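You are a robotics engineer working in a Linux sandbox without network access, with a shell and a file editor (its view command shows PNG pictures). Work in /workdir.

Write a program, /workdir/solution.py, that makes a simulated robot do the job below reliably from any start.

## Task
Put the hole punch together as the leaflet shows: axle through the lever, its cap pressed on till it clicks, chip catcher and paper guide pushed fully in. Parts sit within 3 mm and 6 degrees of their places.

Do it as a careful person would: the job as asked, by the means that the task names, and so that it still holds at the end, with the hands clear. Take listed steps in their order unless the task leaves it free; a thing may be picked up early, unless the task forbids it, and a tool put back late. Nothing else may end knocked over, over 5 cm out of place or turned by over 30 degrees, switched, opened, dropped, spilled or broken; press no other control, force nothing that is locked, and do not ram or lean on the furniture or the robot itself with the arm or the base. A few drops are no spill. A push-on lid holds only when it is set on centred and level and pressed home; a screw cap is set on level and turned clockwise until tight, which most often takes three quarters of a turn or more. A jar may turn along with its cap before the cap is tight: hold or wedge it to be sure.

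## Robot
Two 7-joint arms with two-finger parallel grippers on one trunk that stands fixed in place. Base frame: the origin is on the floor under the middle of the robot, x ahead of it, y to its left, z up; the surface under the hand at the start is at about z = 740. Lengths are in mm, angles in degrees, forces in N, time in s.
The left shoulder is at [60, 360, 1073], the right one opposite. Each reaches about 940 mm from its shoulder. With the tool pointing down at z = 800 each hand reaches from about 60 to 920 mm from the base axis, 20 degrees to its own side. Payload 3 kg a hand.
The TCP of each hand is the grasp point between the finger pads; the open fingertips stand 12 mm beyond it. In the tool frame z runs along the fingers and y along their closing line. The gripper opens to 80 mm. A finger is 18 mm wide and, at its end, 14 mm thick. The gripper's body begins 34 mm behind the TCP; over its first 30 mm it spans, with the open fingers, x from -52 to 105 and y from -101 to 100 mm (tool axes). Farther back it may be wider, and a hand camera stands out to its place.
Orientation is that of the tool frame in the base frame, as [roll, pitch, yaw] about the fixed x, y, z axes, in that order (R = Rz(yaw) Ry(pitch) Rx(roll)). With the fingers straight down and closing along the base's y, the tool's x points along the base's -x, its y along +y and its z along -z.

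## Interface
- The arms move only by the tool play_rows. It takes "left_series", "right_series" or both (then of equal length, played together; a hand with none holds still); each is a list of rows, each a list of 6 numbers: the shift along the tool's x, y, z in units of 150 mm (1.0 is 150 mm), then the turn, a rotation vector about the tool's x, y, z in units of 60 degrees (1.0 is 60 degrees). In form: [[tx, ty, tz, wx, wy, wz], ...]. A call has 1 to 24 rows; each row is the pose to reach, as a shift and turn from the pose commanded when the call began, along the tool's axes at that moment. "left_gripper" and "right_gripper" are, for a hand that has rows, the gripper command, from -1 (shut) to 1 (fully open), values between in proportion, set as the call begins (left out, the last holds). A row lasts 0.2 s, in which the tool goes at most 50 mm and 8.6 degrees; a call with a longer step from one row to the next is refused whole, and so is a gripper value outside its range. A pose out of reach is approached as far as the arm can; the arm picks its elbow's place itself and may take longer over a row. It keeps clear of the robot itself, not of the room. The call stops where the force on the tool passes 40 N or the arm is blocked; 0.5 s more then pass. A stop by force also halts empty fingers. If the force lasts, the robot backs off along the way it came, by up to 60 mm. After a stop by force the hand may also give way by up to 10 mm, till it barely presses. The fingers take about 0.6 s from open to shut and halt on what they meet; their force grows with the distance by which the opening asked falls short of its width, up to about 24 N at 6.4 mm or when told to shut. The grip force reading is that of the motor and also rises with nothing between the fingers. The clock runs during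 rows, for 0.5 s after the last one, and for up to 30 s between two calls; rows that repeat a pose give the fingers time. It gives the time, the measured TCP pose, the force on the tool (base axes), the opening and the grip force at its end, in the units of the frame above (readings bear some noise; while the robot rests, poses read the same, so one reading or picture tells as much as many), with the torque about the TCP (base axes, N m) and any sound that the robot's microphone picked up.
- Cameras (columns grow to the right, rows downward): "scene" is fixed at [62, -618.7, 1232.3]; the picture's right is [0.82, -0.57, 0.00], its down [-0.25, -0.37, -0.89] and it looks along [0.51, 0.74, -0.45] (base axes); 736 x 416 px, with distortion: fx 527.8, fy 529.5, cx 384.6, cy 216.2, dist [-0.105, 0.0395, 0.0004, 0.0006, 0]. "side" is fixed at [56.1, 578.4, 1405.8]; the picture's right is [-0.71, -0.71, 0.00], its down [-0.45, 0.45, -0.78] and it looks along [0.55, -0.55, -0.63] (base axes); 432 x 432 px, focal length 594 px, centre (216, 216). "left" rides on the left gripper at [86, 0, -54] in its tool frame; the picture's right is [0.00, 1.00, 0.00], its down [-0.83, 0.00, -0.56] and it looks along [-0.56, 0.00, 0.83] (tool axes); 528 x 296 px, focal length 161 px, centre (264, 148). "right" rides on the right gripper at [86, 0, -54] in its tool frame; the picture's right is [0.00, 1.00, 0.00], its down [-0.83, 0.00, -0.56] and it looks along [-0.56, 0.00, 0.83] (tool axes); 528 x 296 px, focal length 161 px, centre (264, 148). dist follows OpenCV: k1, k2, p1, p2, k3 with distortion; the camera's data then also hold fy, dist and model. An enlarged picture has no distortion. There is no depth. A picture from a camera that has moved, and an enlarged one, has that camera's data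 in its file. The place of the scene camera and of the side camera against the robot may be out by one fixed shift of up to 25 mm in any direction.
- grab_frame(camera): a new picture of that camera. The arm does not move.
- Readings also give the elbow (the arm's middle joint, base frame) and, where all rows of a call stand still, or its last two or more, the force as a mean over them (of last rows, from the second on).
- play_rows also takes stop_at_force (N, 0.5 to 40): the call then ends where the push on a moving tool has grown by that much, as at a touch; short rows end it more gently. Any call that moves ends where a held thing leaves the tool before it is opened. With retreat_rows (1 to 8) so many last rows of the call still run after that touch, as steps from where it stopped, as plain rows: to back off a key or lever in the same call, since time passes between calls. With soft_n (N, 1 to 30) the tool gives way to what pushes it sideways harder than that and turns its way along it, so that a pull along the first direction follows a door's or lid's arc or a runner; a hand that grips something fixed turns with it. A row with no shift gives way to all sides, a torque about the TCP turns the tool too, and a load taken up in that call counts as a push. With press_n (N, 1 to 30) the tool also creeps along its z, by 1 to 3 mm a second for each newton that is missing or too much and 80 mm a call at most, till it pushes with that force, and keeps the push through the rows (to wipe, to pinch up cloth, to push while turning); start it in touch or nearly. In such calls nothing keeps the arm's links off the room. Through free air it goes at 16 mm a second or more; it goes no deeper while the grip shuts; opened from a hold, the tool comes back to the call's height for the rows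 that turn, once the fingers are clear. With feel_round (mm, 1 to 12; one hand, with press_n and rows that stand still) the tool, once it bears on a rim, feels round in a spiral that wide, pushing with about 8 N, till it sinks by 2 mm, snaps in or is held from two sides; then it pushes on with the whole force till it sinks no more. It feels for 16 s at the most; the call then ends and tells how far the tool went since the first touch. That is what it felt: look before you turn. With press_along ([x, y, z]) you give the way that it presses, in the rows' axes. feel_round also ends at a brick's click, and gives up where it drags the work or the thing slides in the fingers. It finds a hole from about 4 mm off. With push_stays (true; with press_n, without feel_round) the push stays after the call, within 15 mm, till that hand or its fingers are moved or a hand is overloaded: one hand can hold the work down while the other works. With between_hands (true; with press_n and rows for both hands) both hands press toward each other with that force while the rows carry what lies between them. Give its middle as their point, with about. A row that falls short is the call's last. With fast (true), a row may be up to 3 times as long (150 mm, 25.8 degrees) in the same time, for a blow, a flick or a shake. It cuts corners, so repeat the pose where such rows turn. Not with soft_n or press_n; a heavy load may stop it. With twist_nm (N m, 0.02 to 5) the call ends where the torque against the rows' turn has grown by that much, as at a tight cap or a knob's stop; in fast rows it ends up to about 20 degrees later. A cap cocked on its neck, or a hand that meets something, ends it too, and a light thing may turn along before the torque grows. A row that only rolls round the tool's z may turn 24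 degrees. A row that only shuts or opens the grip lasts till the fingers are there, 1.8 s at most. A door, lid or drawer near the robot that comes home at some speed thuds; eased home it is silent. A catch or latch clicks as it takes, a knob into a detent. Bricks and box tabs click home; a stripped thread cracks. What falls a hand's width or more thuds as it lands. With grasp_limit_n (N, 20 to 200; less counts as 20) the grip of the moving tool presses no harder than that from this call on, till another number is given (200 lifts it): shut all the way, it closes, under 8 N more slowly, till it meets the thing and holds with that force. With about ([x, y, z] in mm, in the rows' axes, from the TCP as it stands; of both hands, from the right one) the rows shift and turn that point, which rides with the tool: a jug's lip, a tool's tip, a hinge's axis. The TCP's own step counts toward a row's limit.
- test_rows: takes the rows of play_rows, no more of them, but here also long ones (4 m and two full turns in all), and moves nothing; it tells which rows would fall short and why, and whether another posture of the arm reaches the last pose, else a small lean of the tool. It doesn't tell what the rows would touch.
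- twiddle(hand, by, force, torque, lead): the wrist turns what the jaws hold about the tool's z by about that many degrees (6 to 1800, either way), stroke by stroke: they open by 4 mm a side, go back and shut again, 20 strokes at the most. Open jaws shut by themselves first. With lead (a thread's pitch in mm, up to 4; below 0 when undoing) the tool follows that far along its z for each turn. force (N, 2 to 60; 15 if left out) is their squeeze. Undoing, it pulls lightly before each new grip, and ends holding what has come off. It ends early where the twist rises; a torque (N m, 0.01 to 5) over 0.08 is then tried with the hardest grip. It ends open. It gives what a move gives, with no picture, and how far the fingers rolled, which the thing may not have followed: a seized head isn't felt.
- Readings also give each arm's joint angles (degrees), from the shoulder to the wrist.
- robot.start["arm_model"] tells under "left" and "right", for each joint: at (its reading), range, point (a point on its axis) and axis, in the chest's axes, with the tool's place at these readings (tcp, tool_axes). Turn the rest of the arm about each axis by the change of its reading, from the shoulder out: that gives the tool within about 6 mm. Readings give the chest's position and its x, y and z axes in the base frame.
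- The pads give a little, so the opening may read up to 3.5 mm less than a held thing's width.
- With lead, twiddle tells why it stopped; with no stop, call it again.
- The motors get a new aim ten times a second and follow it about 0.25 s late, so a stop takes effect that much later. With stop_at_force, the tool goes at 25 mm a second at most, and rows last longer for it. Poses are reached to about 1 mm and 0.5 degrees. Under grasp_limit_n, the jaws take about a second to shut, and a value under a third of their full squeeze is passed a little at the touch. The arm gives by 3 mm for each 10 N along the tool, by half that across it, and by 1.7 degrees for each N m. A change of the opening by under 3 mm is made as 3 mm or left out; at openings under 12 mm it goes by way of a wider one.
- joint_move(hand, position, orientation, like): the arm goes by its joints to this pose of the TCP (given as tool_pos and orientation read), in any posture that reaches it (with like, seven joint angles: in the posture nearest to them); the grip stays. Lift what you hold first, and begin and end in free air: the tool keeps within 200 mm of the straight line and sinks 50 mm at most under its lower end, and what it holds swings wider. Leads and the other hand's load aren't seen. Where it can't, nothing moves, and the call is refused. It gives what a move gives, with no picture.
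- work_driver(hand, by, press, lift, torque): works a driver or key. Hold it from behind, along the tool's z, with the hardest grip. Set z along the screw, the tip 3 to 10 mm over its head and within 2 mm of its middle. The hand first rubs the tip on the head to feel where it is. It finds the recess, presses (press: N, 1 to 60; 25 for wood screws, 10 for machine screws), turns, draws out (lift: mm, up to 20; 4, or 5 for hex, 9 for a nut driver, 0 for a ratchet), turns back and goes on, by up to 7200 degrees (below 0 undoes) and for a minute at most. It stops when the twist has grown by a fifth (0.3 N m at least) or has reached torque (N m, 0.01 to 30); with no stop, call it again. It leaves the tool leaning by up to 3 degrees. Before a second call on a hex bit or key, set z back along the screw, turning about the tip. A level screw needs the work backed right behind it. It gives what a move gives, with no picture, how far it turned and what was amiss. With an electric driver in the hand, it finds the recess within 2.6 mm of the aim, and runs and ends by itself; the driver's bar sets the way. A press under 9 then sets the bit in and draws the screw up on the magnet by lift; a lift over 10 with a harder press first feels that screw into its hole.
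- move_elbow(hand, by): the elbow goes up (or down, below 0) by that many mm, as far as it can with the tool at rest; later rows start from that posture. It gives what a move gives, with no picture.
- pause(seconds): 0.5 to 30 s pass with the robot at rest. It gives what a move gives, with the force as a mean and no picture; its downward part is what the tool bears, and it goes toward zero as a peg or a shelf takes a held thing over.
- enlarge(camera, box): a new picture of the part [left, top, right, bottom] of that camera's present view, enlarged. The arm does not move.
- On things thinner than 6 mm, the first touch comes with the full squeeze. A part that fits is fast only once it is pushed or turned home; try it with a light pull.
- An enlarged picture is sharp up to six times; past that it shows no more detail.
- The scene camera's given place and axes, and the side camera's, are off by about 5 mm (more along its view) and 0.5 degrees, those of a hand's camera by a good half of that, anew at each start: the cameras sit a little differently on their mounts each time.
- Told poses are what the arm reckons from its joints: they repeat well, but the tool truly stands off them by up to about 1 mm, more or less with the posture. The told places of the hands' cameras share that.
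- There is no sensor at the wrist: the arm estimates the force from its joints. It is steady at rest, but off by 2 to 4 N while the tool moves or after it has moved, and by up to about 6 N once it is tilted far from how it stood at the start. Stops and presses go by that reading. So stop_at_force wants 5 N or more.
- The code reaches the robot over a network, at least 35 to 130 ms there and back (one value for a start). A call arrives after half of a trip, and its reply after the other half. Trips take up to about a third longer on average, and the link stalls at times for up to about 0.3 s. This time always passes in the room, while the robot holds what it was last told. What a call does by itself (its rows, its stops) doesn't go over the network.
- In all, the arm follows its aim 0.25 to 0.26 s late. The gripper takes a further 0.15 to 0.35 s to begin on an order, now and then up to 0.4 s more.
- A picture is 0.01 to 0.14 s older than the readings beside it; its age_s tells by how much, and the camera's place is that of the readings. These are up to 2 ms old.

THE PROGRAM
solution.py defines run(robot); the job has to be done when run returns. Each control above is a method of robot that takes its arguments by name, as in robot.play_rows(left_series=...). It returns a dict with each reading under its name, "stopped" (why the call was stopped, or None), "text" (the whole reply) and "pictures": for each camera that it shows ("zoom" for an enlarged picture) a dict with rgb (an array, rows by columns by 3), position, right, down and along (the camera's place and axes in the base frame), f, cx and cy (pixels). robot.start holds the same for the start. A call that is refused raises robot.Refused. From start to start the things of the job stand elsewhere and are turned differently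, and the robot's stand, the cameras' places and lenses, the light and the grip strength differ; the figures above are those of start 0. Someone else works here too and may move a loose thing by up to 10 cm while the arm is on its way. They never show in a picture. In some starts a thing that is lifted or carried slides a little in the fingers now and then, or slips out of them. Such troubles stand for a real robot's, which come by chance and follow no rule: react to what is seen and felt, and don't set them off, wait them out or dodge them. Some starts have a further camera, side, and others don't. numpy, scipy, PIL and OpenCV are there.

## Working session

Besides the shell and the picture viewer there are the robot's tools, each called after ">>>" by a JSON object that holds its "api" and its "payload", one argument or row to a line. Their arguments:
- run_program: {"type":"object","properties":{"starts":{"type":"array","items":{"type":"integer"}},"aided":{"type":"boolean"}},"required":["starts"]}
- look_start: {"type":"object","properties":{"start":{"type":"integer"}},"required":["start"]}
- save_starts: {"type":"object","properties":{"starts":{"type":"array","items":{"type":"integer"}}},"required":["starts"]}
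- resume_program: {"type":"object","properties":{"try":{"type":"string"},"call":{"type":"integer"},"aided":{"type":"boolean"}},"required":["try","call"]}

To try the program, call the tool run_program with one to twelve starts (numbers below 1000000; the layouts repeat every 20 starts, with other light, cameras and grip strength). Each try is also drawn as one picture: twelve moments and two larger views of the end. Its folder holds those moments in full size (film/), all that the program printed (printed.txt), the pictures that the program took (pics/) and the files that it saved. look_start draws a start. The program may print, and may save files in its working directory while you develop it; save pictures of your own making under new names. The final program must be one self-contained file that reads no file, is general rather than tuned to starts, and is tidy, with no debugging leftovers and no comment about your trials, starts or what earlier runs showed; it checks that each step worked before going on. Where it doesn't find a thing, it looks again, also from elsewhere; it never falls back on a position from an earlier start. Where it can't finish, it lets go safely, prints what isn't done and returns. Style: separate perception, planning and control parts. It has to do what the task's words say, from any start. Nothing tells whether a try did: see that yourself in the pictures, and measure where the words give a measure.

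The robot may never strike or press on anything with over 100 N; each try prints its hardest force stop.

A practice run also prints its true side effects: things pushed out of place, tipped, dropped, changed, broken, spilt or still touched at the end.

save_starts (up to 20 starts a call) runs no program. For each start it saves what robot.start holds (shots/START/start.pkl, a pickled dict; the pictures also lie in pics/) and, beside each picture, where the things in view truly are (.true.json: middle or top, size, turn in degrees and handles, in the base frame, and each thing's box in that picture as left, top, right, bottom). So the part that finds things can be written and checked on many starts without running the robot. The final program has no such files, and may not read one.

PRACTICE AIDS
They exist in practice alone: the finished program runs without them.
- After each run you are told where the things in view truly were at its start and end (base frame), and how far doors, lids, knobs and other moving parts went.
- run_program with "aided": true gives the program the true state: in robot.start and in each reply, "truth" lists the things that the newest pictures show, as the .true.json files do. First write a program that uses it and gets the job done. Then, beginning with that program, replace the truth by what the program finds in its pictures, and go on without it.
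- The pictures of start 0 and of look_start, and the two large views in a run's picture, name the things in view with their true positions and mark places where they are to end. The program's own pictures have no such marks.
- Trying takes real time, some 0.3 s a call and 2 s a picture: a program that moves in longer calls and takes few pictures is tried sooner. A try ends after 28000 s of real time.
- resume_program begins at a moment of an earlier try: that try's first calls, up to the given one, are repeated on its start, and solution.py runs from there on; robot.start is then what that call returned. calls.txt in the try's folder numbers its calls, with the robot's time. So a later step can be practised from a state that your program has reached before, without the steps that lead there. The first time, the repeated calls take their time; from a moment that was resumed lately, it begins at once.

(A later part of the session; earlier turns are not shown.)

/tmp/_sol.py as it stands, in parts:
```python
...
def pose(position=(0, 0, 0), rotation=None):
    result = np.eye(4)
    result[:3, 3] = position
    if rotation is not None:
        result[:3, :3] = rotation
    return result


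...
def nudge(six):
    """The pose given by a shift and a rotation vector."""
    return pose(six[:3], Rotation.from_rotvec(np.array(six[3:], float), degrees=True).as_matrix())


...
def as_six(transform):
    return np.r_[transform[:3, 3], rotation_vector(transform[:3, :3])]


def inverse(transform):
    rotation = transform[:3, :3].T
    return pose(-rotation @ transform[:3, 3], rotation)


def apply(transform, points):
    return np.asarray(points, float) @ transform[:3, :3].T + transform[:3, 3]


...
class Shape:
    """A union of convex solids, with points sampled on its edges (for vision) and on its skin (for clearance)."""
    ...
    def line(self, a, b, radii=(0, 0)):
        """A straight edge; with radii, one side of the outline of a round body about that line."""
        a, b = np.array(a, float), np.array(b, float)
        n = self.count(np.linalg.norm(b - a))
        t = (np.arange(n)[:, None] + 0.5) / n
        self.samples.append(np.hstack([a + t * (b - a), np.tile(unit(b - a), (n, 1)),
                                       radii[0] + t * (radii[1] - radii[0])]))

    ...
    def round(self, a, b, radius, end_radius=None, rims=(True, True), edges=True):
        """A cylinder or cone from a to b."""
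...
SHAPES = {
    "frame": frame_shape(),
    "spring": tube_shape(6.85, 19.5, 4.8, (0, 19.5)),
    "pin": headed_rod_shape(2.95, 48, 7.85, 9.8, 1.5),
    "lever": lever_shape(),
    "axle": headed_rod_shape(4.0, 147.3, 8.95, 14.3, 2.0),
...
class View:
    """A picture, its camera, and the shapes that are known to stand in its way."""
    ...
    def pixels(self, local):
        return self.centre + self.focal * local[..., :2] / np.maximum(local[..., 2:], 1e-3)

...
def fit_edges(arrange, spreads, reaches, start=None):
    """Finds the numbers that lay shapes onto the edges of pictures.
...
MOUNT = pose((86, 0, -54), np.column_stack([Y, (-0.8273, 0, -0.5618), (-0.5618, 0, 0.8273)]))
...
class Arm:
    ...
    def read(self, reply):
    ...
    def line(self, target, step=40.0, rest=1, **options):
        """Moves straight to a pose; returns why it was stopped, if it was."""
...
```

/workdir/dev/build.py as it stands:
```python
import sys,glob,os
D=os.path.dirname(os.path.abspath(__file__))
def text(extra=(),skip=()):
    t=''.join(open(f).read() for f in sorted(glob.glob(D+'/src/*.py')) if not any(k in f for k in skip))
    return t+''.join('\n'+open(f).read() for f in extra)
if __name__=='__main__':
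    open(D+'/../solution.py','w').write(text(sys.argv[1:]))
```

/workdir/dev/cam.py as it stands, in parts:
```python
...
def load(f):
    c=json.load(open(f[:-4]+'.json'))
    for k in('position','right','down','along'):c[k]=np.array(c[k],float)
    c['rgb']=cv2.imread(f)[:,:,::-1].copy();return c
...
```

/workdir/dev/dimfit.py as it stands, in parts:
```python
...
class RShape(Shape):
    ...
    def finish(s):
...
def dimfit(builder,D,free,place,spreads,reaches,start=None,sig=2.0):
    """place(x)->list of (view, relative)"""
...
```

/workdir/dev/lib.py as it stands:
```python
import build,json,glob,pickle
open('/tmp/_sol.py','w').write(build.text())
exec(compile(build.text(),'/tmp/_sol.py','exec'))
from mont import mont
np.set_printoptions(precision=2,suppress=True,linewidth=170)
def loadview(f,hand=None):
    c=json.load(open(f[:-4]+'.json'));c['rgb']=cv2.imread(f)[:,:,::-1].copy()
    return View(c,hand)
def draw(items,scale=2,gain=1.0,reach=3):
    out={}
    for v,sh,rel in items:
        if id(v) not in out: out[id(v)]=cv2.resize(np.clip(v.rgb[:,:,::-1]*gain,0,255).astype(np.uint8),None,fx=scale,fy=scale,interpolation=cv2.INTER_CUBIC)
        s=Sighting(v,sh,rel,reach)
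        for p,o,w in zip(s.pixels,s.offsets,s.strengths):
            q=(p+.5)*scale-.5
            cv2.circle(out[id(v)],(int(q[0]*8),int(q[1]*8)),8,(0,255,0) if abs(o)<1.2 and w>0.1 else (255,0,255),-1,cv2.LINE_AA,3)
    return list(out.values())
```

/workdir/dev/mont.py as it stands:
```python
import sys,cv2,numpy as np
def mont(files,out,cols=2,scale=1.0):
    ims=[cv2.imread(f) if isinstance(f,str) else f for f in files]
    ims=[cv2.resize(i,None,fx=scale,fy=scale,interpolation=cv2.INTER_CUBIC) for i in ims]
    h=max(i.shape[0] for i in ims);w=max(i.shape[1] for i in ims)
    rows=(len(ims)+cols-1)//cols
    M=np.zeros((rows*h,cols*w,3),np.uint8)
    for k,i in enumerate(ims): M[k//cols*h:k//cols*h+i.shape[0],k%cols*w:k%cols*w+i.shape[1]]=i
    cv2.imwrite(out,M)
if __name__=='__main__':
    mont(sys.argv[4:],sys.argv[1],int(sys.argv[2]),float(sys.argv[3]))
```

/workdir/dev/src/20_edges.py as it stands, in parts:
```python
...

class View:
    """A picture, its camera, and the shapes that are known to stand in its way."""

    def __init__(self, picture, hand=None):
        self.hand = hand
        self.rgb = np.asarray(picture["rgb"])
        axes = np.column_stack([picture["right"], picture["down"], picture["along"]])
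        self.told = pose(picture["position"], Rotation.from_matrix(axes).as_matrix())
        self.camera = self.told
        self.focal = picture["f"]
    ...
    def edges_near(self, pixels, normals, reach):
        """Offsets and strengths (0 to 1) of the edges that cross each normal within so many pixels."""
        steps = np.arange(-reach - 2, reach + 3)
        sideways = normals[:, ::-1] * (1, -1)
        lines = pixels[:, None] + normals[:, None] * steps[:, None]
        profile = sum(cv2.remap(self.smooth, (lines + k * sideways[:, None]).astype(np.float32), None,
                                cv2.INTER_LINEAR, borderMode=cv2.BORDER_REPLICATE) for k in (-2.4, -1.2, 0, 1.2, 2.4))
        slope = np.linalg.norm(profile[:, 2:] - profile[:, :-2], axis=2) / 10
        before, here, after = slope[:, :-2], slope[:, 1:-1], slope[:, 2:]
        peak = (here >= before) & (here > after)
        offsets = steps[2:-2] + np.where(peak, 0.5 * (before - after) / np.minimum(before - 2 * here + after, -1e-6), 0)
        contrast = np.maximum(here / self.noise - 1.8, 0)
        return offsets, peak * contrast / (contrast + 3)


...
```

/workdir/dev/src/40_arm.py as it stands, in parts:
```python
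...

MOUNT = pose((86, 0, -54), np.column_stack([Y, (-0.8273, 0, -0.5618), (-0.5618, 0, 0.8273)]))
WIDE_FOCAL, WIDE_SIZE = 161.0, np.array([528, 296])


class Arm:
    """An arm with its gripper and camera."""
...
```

View /tmp/m.png

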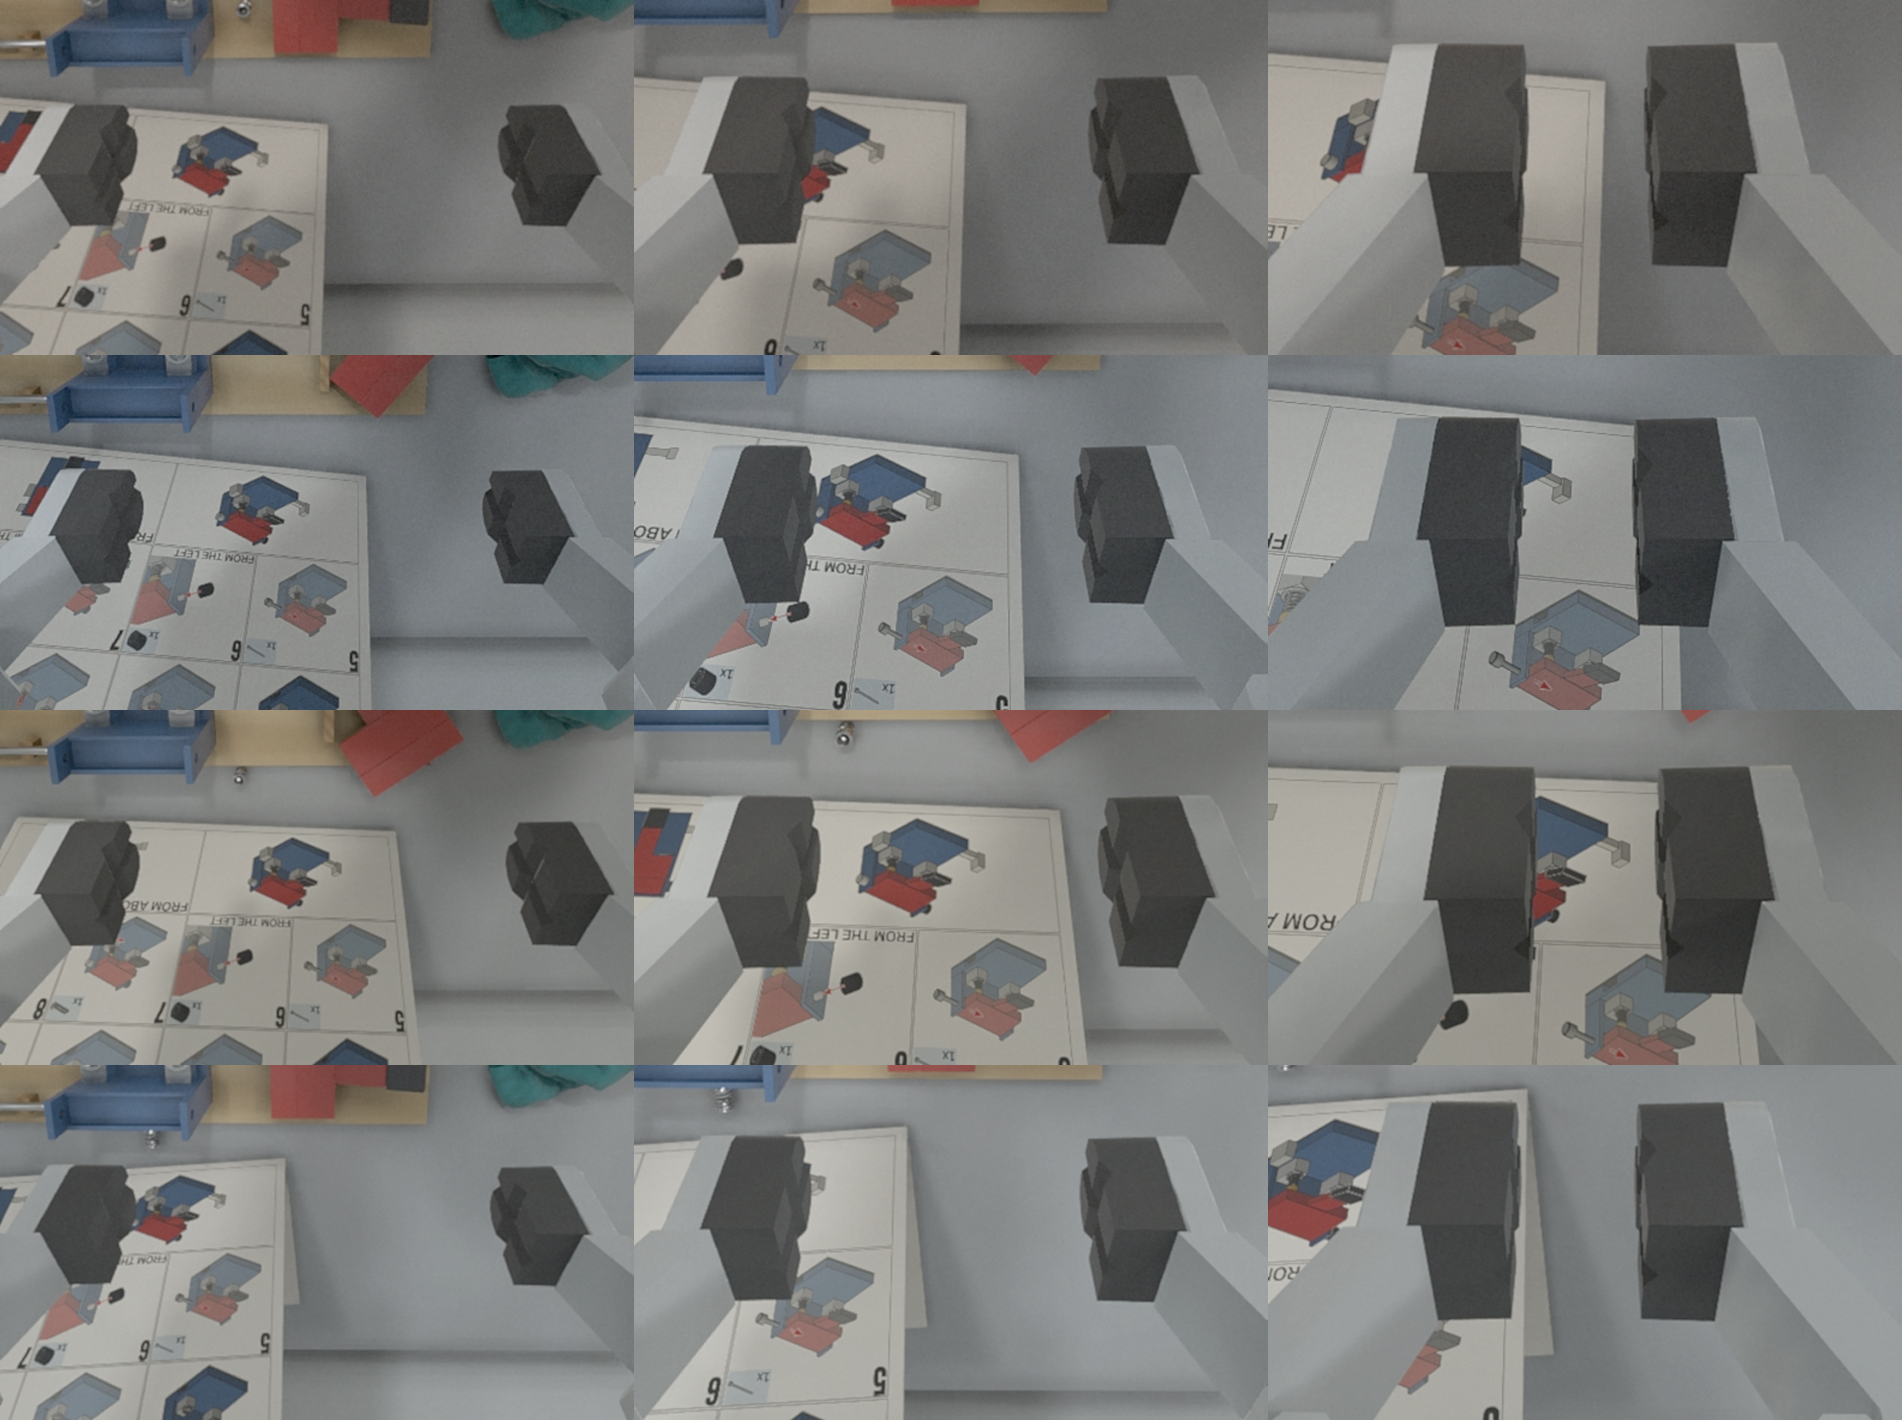

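```bash
cd /workdir/dev; cat > t5.py <<'E'
from dimfit import *
PD=dict(a=8.7,g1=9.3,g1b=8.3,g3=8.0,g4=8.0,z0=-7,z1=9.0,b=8.7)
def pad(d):
    g=type('o',(),d);s=RShape(0.8)
    s.line((g.a,2,g.z1),(g.a,7.5,g.z1))
    s.line((g.a,g.g1,g.z0+.5),(g.a,g.g1b,g.z1-1))
    s.line((g.a-2,g.g3,g.z0),(-g.a+1,g.g4,g.z0))
    s.line((-g.b,1.5,g.z0),(-g.b,7,g.z0))
    s.line((g.a,3,g.z0),(g.a,7.5,g.z0))
    return s.finish()
S=[]
for f in sorted(glob.glob('../runs/009*/log.pkl')):
    L=pickle.load(open(f,'rb'))
    for h in('left','right'): S.append([(View(p),w) for p,w,t in L[h,'fing']])
def items(s,x):
    c=inverse(MOUNT@nudge(x))
    return [(v,c@pose((0,k*w/2,0),np.diag([1,k,1.]))) for v,w in s for k in(1,-1)]
def coarse(s,sh):
    grid=np.array(list(itertools.product(np.arange(-7,7.1,.5),np.arange(-7,7.1,.5),np.arange(-8,8.1,2))))
    mid=sh.points.mean(0);sc=0
    for v,rel in items(s,np.zeros(6)):
        g=cv2.GaussianBlur(v.smooth.mean(2),(0,0),2)
        for k,sg in((1.15,1),(.85,-1)):
            p=apply(rel,mid+k*(sh.points-mid))
            px=v.pixels(p[None]-grid[:,None]).astype(np.float32)
            sc=sc+sg*cv2.remap(g,px,None,cv2.INTER_LINEAR,borderMode=cv2.BORDER_REPLICATE).mean(1)
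    return np.r_[grid[sc.argmax()],0,0,0]
D=PD;sh=pad(D);X0=[coarse(s,sh) for s in S];print(np.array(X0)[:,:3].T)
for it in range(5):
    sh=pad(D)
    for i,s in enumerate(S):
        X0[i],C=fit_edges(lambda x:[(v,sh,r) for v,r in items(s,x)],[2.5,2.5,2.5,.25,.25,.25],[10,7,4,3] if it==0 else [6,4,3],X0[i])
    D,_,its=dimfit(pad,D,[k for k in D if k!='b'],lambda x:[q for s,y in zip(S,X0) for q in items(s,y+x)],[1e-3]*6,[8,6,4,3])
X0=np.array(X0);print(X0);print(X0.mean(0),X0.std(0),np.sqrt(np.diag(C)))
mont(draw(its[:12]+its[36:42],1.1,1.6),'/tmp/m.png',3)
E
python3 t5.py; python3 -c "
import pickle;d=pickle.load(open('../shots/0/start.pkl','rb'));print(d['arm_model']['left']['range'],d['arm_model']['left']['at'],d['arm_model']['right']['range']);print(d.keys())"
```

```text
[[ 0.   0.5  1.   0.  -1.5  0.5  1.   3.  -0.5  2.5  0.   2.  -1.5  2.  -2.5  0.5  1.5  0.5  1.   5. ]
 [ 3.5 -0.5 -1.5  0.5  1.5 -0.5  3.5  1.5  3.5 -0.5  5.   4.5 -1.   1.   0.   1.   0.5  2.5  2.  -1.5]
 [ 4.   6.  -4.  -4.   4.   2.   2.  -2.  -2.  -6.   4.   4.   0.  -2.   0.  -2.   2.  -6.  -2.   0. ]]
a=8.55(0.02) g1=9.19(0.01) g1b=9.19(0.01) g3=7.99(0.01) g4=7.99(0.01) z0=-6.98(0.01) z1=8.00(0.02)
a=8.48(0.02) g1=9.22(0.01) g1b=9.24(0.01) g3=8.02(0.01) g4=8.00(0.01) z0=-6.97(0.01) z1=8.07(0.02)
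a=8.46(0.02) g1=9.24(0.01) g1b=9.26(0.01) g3=8.03(0.01) g4=8.00(0.01) z0=-6.96(0.01) z1=8.11(0.02)
a=8.45(0.02) g1=9.25(0.01) g1b=9.27(0.01) g3=8.04(0.01) g4=8.01(0.01) z0=-6.96(0.01) z1=8.12(0.02)
a=8.46(0.02) g1=9.25(0.01) g1b=9.28(0.01) g3=8.05(0.01) g4=8.01(0.01) z0=-6.95(0.01) z1=8.12(0.02)
[[ 0.16  2.84  2.68  0.16 -0.17  0.02]
 [ 0.88 -0.08  5.36  0.57 -0.21 -0.13]
 [ 0.83 -1.02 -3.73  0.25  0.01 -0.11]
 [ 0.22  0.99 -4.77  0.4  -0.09 -0.17]
 [-1.58  2.1   4.33  0.24  0.11 -0.07]
 [ 0.3  -0.84  0.44  0.35  0.12  0.19]
 [ 0.88  3.35  0.88  0.29 -0.07 -0.17]
 [ 2.9   1.61 -1.99  0.27  0.12  0.08]
 [-0.81  3.91 -2.43  0.3  -0.03 -0.29]
 [ 2.4  -1.01 -7.48  0.19 -0.04 -0.14]
 [-0.11  5.18  3.39  0.26 -0.03 -0.09]
 [ 2.03  4.46  3.72  0.26 -0.05 -0.01]
 [-1.4  -1.33 -1.21  0.29  0.04  0.06]
 [ 1.81  1.42 -2.46  0.35  0.15  0.08]
 [-1.96  0.05 -1.16  0.41 -0.2   0.12]
 [ 0.69  1.1  -3.57  0.46 -0.23 -0.14]
 [ 0.94  0.4   0.75  0.25  0.16 -0.19]
 [ 0.41  2.56 -7.24  0.24  0.11  0.16]
 [ 1.06  2.12 -2.56  0.27 -0.05 -0.16]
 [ 5.18 -1.04 -0.68  0.36 -0.03  0.06]]
[ 0.74  1.34 -0.89  0.31 -0.02 -0.04] [1.6  1.92 3.53 0.09 0.12 0.13] [0.19 0.22 0.12 0.14 0.09 0.06]
[[-164.0, 164.0], [-99.0, 99.0], [-164.0, 164.0], [6.0, 174.0], [-164.0, 164.0], [-33.0, 179.0], [-209.0, 119.0]] [9.71, 12.92, 5.17, 107.69, -1.35, 59.45, 15.42] [[-164.0, 164.0], [-99.0, 99.0], [-164.0, 164.0], [6.0, 174.0], [-164.0, 164.0], [-33.0, 179.0], [-209.0, 119.0]]
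dict_keys(['stopped', 'text', 't', 'left_tool_pos', 'left_orientation', 'left_force', 'left_ft_torque', 'left_gripper_width', 'left_finger_force', 'left_joint angles', 'left_elbow', 'right_tool_pos', 'right_orientation', 'right_force', 'right_ft_torque', 'right_gripper_width', 'right_finger_force', 'right_joint angles', 'right_elbow', 'chest position', 'chest axes', 'pictures', 'arm_model'])
```

View /tmp/m.png

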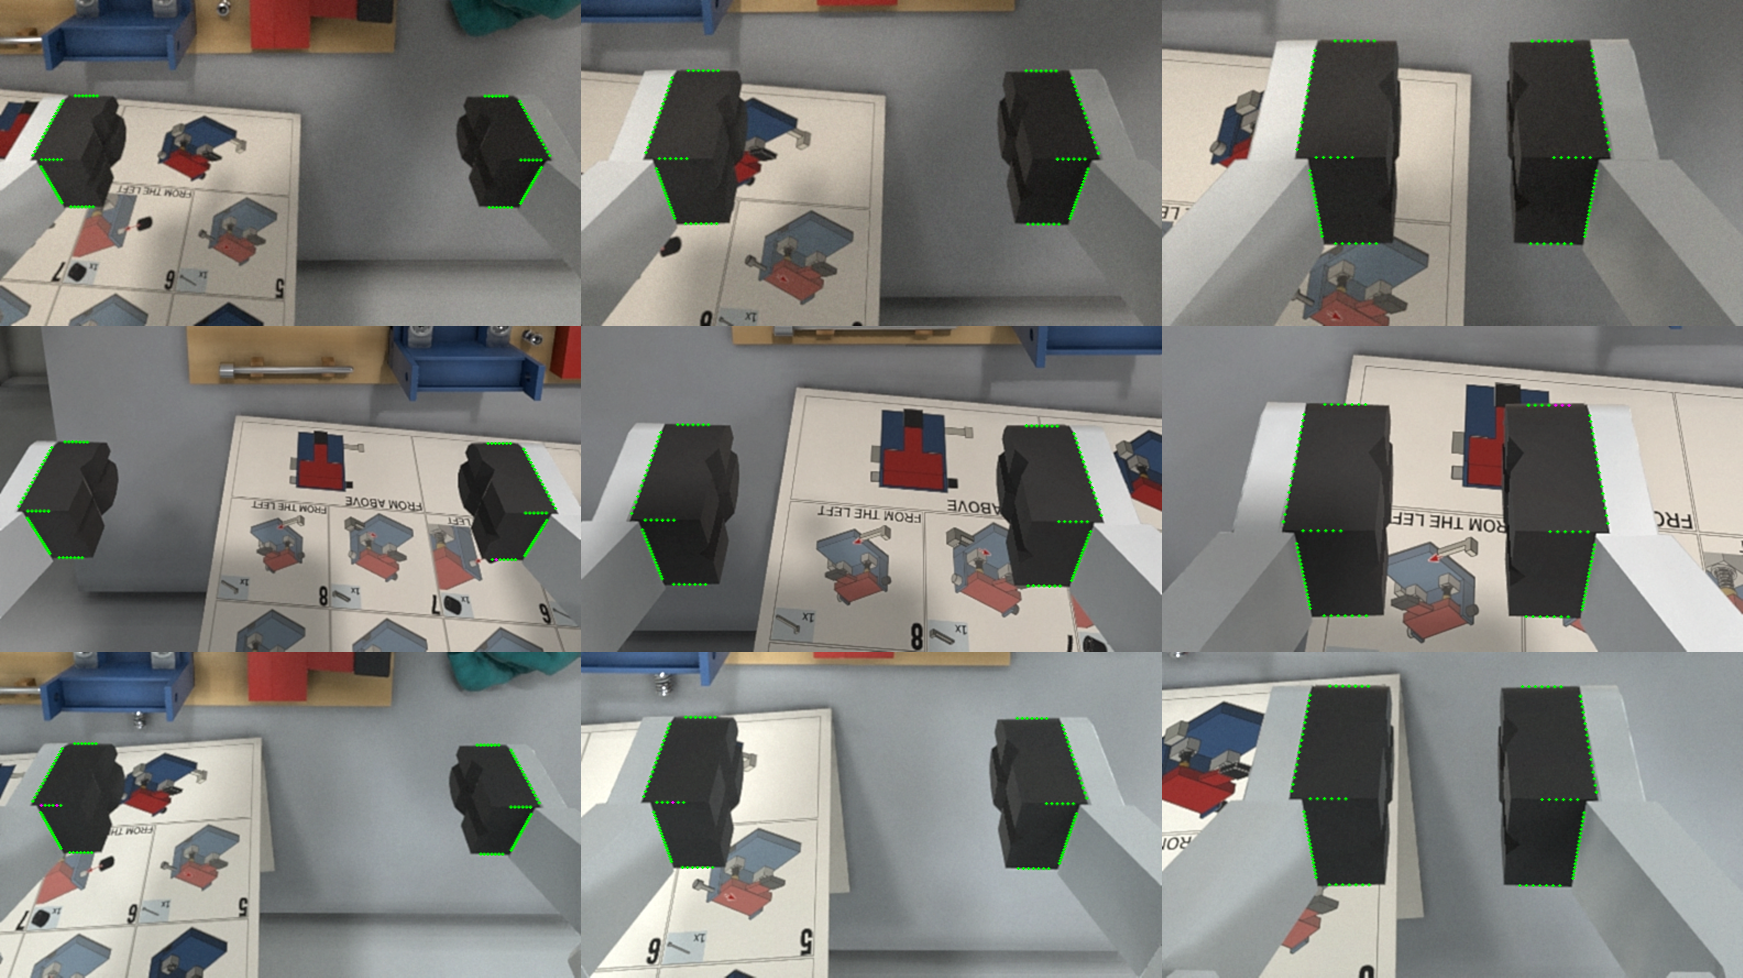

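```bash
cd /workdir/dev; cat > t6.py <<'E'
from dimfit import *
PD=dict(a=8.46,g1=9.26,g3=8.02,z0=-6.95,z1=8.12,b=8.7)
def pad(d):
    g=type('o',(),d);s=RShape(0.8)
    s.line((g.a,2,g.z1),(g.a,7.5,g.z1))
    s.line((g.a,g.g1,g.z0+.5),(g.a,g.g1,g.z1-1))
    s.line((g.a-2,g.g3,g.z0),(-g.a+1,g.g3,g.z0))
    s.line((-g.b,1.5,g.z0),(-g.b,7,g.z0))
    s.line((g.a,3,g.z0),(g.a,7.5,g.z0))
    return s.finish()
S=[];T=[]
for f in sorted(glob.glob('../runs/009*/log.pkl')):
    L=pickle.load(open(f,'rb'))
    for h in('left','right'):
        S.append([(View(p),w) for p,w,t in L[h,'fing']]);T.append(([View(p) for p in L[h,'tiles']],L[h,'tool'],L['F']))
def items(s,x):
    c=inverse(MOUNT@nudge(x))
    return [(v,c@pose((0,k*w/2,0),np.diag([1,k,1.]))) for v,w in s for k in(1,-1)]
def coarse(s,sh):
    grid=np.array(list(itertools.product(np.arange(-7,7.1,.5),np.arange(-7,7.1,.5),np.arange(-8,8.1,2))))
    mid=sh.points.mean(0);sc=0
    for v,rel in items(s,np.zeros(6)):
        g=cv2.GaussianBlur(v.smooth.mean(2),(0,0),2)
        for k,sg in((1.15,1),(.85,-1)):
            p=apply(rel,mid+k*(sh.points-mid))
            px=v.pixels(p[None]-grid[:,None]).astype(np.float32)
            sc=sc+sg*cv2.remap(g,px,None,cv2.INTER_LINEAR,borderMode=cv2.BORDER_REPLICATE).mean(1)
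    return np.r_[grid[sc.argmax()],0,0,0]
D=PD;sh=pad(D);X0=[coarse(s,sh) for s in S]
for it in range(6):
    sh=pad(D)
    for i,s in enumerate(S):
        X0[i],C=fit_edges(lambda x:[(v,sh,r) for v,r in items(s,x)],[2.5,2.5,4,.2,.2,.2],[10,7,4,3] if it==0 else [4,3],X0[i])
    if it in(0,5):
        E=[]
        for (vs,tool,F),x in zip(T,X0):
            cam=tool@MOUNT@nudge(x)
            y,_=fit_edges(lambda y:[(v,SHAPES['frame'],inverse(cam)@pose(F)@nudge(y)) for v in vs],[4,4,4,.5,.5,.5],[12,8,5,3,2])
            E.append(y)
        E=np.array(E);print('frame err',E[::2].mean(0),E[1::2].mean(0),E[::2].std(0),E[1::2].std(0))
    m=np.mean(X0,0);print(m,np.std(X0,0))
    X0=[x-m*[0,1,0,1,0,0] for x in X0]
    D,_,its=dimfit(pad,D,list(D),lambda x:[q for s,y in zip(S,X0) for q in items(s,y+x)],[1e-3]*6,[14,10,6,4,3] if it<2 else [4,3])
print(E)
E
python3 t6.py
```

```text
frame err [ 0.4  -0.15 -0.24  0.07  0.11  0.15] [-0.02  0.62 -0.17 -0.09  0.22 -0.14] [1.35 0.67 0.66 0.06 0.13 0.08] [0.62 0.59 0.42 0.1  0.17 0.07]
[ 0.74  1.19 -0.82  0.22 -0.02 -0.04] [1.6  1.91 3.53 0.07 0.11 0.13]
a=9.18(0.03) g1=9.28(0.01) g3=8.08(0.01) z0=-6.51(0.02) z1=8.52(0.02) b=8.21(0.04)
[ 0.74  0.15 -0.88  0.09 -0.02 -0.05] [1.59 1.93 3.54 0.08 0.11 0.12]
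a=9.23(0.03) g1=9.28(0.01) g3=8.08(0.01) z0=-6.56(0.02) z1=8.45(0.02) b=8.17(0.04)
[ 0.74  0.14 -0.95  0.09 -0.02 -0.05] [1.59 1.93 3.54 0.08 0.11 0.12]
a=9.26(0.03) g1=9.28(0.01) g3=8.08(0.01) z0=-6.62(0.02) z1=8.40(0.02) b=8.13(0.04)
[ 0.74  0.14 -1.01  0.09 -0.02 -0.05] [1.59 1.93 3.54 0.08 0.11 0.12]
a=9.31(0.03) g1=9.27(0.01) g3=8.07(0.01) z0=-6.68(0.02) z1=8.34(0.02) b=8.08(0.03)
[ 0.74  0.14 -1.07  0.09 -0.02 -0.05] [1.58 1.93 3.54 0.08 0.11 0.12]
a=9.34(0.03) g1=9.27(0.01) g3=8.07(0.01) z0=-6.73(0.02) z1=8.29(0.02) b=8.05(0.03)
frame err [ 0.36 -0.21  0.11  0.07 -0.    0.14] [-0.04  0.69  0.18 -0.09  0.1  -0.12] [1.3  0.66 0.65 0.06 0.13 0.08] [0.58 0.58 0.43 0.1  0.16 0.07]
[ 0.74  0.14 -1.14  0.09 -0.02 -0.05] [1.58 1.93 3.54 0.08 0.11 0.12]
a=9.38(0.03) g1=9.27(0.01) g3=8.07(0.01) z0=-6.78(0.02) z1=8.24(0.02) b=8.01(0.03)
[[ 0.3  -0.77  0.71 -0.06 -0.09  0.23]
 [ 0.63  1.64  0.34  0.07 -0.09 -0.09]
 [-2.36 -0.84 -0.2   0.11  0.3   0.1 ]
 [-0.15  0.5  -0.16 -0.16  0.17 -0.27]
 [-1.39  0.47 -1.46  0.11  0.09  0.16]
 [-0.17  0.75  0.18 -0.09  0.12 -0.13]
 [ 0.66 -0.11 -0.24  0.1  -0.04  0.11]
 [-0.55  1.43  0.35 -0.03  0.13 -0.06]
 [ 0.31 -1.25  0.41  0.03  0.02  0.04]
 [-1.03 -0.23 -0.03 -0.26  0.46 -0.07]
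 [ 1.18  0.93 -0.    0.17 -0.12  0.14]
 [-0.08  1.09  0.72  0.06  0.   -0.11]
 [ 0.28 -0.35  0.54  0.03 -0.01  0.1 ]
 [ 0.8   0.22 -0.29 -0.06 -0.07 -0.21]
 [ 2.51  0.64 -0.15  0.07 -0.21  0.33]
 [ 0.75  1.08  0.38 -0.08 -0.01 -0.14]
 [ 1.14 -0.34  0.54  0.02 -0.01  0.1 ]
 [-0.03  0.02 -0.59 -0.17 -0.01 -0.09]
 [ 1.02 -0.51  0.92  0.09  0.01  0.12]
 [-0.58  0.43  0.89 -0.14  0.27 -0.04]]
```

```bash
cd /workdir/dev; python3 - <<'E'
src=open('t6.py').read().split("D=PD;")[0].replace("-g.b","-g.a")
exec(src)
D=dict(a=8.6,g1=9.26,g3=8.03,z0=-6.9,z1=8.15);sh=pad(D);X0=[coarse(s,sh) for s in S];Y0=[]
for i,s in enumerate(S):
    X0[i],C=fit_edges(lambda x:[(v,sh,r) for v,r in items(s,x)],[2.5,2.5,4,.2,.2,.2],[10,7,4,3],X0[i])
    vs,tool,F=T[i];cam=tool@MOUNT@nudge(X0[i])
    y,_=fit_edges(lambda y:[(v,SHAPES['frame'],inverse(cam)@pose(F)@nudge(y)) for v in vs],[4,4,4,.5,.5,.5],[12,8,5,3,2]);Y0.append(y)
free=list(D);RShape.rec=[];pad(D);rec=RShape.rec;RShape.rec=None;cache={}
def shape(y):
    k=y.tobytes()
    if k not in cache:
        RShape.replay=iter(rec);cache[k]=pad({a:D[a]+b for a,b in zip(free,y)});RShape.replay=None
    return cache[k]
def arr(z):
    sh=shape(z[240:]);out=[]
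    for i in range(20):
        x,y=z[12*i:12*i+6],z[12*i+6:12*i+12];vs,tool,F=T[i]
        out+=[(v,sh,r) for v,r in items(S[i],x)]
        r=inverse(tool@MOUNT@nudge(x))@pose(F)@nudge(y);out+=[(v,SHAPES['frame'],r) for v in vs]
    return out
z,C=fit_edges(arr,[2,2,3.5,.17,.17,.17,.6,.6,.6,.12,.12,.12]*20+[2]*5,[3,3,2],np.r_[np.hstack([X0,Y0]).ravel(),np.zeros(5)])
print({a:round(D[a]+b,2) for a,b in zip(free,z[240:])},np.sqrt(np.diag(C))[240:])
Z_=z[:240].reshape(20,12);print(Z_.mean(0));print(Z_.std(0))
E
```

```text
{'a': np.float64(8.66), 'g1': np.float64(9.3), 'g3': np.float64(8.08), 'z0': np.float64(-6.59), 'z1': np.float64(8.46)} [0.01 0.01 0.01 0.15 0.15]
[ 0.77  0.67 -0.72  0.14 -0.04 -0.04  0.27  0.14 -0.16 -0.01  0.04 -0.  ]
[1.57 1.98 3.52 0.15 0.13 0.13 0.31 0.51 0.32 0.04 0.03 0.09]
```

```bash
cd /workdir/dev
cat > src/21_camera.py <<'E'


# ======================================================================================================================
# Perception: the hand cameras
# ======================================================================================================================

MOUNT = pose((86, 0, -54), np.column_stack([Y, (-0.8273, 0, -0.5618), (-0.5618, 0, 0.8273)]))
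WIDE_FOCAL, WIDE_SIZE = 161.0, np.array([528, 296])


def pad_outline():
    """The clean edges of the dark pad on a finger, with y counted from its gripping face."""
    shape = Shape(0.8)
    shape.line((8.66, 2, 8.46), (8.66, 7.5, 8.46))
    shape.line((8.66, 9.3, -6.1), (8.66, 9.3, 7.5))
    shape.line((8.66, 3, -6.6), (8.66, 7.5, -6.6))
    shape.line((6.66, 8.08, -6.6), (-7.66, 8.08, -6.6))
    shape.line((-8.66, 1.5, -6.6), (-8.66, 7, -6.6))
    return shape.finish()


def fit_mount(shots):
    """The camera's true pose on the tool, from (view, opening) pairs that show the finger pads."""
    pad = pad_outline()

    def arrange(six):
        back = inverse(MOUNT @ nudge(six))
        return [(view, pad, back @ pose((0, side * opening / 2, 0), np.diag([1.0, side, 1.0])))
                for view, opening in shots for side in (1, -1)]

    sideways = np.arange(-9, 9.1, 0.5)
    shifts = np.array(list(itertools.product(sideways, sideways, np.arange(-12, 12.1, 2))))
    middle, contrast = pad.points.mean(axis=0), 0
    for view, _, relative in arrange(np.zeros(6)):
        brightness = cv2.GaussianBlur(view.smooth.mean(axis=2), (0, 0), 2)
        for scale, sign in ((1.15, 1), (0.85, -1)):
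            ring = apply(relative, middle + scale * (pad.points[::2] - middle))
            contrast += sign * sample(brightness, view.pixels(ring - shifts[:, None])).mean(axis=1)
    six, _ = fit_edges(arrange, (2.5, 2.5, 4, 0.17, 0.17, 0.17), (10, 7, 4, 3, 3), np.r_[shifts[contrast.argmax()], 0, 0, 0])
    return MOUNT @ nudge(six)


def stitch(pictures):
    """One large picture from enlargements of the same view, with their exposures matched."""
    corners = -np.array([(p["cx"], p["cy"]) for p in pictures])
    first = corners.min(axis=0)
    corners = np.round(corners - first).astype(int)
    height, width = np.shape(pictures[0]["rgb"])[:2]
    ramp = np.outer(*(np.minimum(np.minimum(np.arange(n), np.arange(n)[::-1]) + 1, 40) for n in (height, width)))
    total = np.zeros((*(corners.max(axis=0)[::-1] + (height, width)), 4), np.float32)
    for picture, (u, v) in zip(pictures, corners):
        patch, rgb = total[v:v + height, u:u + width], np.asarray(picture["rgb"], np.float32)
        shared = patch[..., 3] > 0
        if shared.any():
            rgb = rgb * np.median((patch[shared, :3] / patch[shared, 3:] + 1) / (rgb[shared] + 1), axis=0)
        patch += np.dstack([rgb, np.ones((height, width))]) * ramp[..., None]
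    return dict(pictures[0], rgb=total[..., :3] / np.maximum(total[..., 3:], 1e-6), cx=-first[0], cy=-first[1])
E
python3 - <<'E'
import re
s=open('src/20_edges.py').read()
s=s.replace('''class View:
    """A picture''','''def sample(image, pixels):
    """The image's values at a two-dimensional array of pixels."""
    return cv2.remap(image, pixels.astype(np.float32), None, cv2.INTER_LINEAR, borderMode=cv2.BORDER_REPLICATE)


class View:
    """A picture''')
s=s.replace('''        profile = sum(cv2.remap(self.smooth, (lines + k * sideways[:, None]).astype(np.float32), None,
                                cv2.INTER_LINEAR, borderMode=cv2.BORDER_REPLICATE) for k in (-2.4, -1.2, 0, 1.2, 2.4))''','''        profile = sum(sample(self.smooth, lines + k * sideways[:, None]) for k in (-2.4, -1.2, 0, 1.2, 2.4))''')
open('src/20_edges.py','w').write(s)
s=open('src/40_arm.py').read()
s=s.replace('''MOUNT = pose((86, 0, -54), np.column_stack([Y, (-0.8273, 0, -0.5618), (-0.5618, 0, 0.8273)]))
WIDE_FOCAL, WIDE_SIZE = 161.0, np.array([528, 296])


''','')
open('src/40_arm.py','w').write(s)
E
cat > mkdata.py <<'E'
from lib import *
import time
out={}
for f in sorted(glob.glob('../runs/009*/log.pkl')):
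    L=pickle.load(open(f,'rb'));s=int(f.split('start')[1].split('/')[0]);d={'truth':L['truth'],'F':L['F']}
    for h in('left','right'):
        t=time.time();m=fit_mount([(View(p),w) for p,w,t_ in L[h,'fing']]);p=stitch(L[h,'tiles']);p['rgb']=p['rgb'].astype(np.float16)
        d[h]=(p,L[h,'tool']@m,L[h,'wide']);print(s,h,as_six(inverse(MOUNT)@m),round(time.time()-t,2))
    out[s]=d
pickle.dump(out,open('/workdir/dev/survey.pkl','wb'))
mont([np.clip(out[s][h][0]['rgb'][::-1,::-1,::-1].astype(float),0,255).astype(np.uint8) for s in(32,23) for h in('left','right')],'/tmp/m.png',2,0.95)
E
python3 mkdata.py | tail -4
```

```text
37 left [ 1.04 -0.27  0.92  0.08  0.11 -0.16] 0.38
37 right [ 0.4   1.9  -7.1   0.09  0.11  0.15] 0.34
38 left [ 1.07  1.44 -2.4   0.09 -0.05 -0.15] 0.36
38 right [ 5.15 -1.77 -0.5   0.16 -0.01  0.06] 0.36
```

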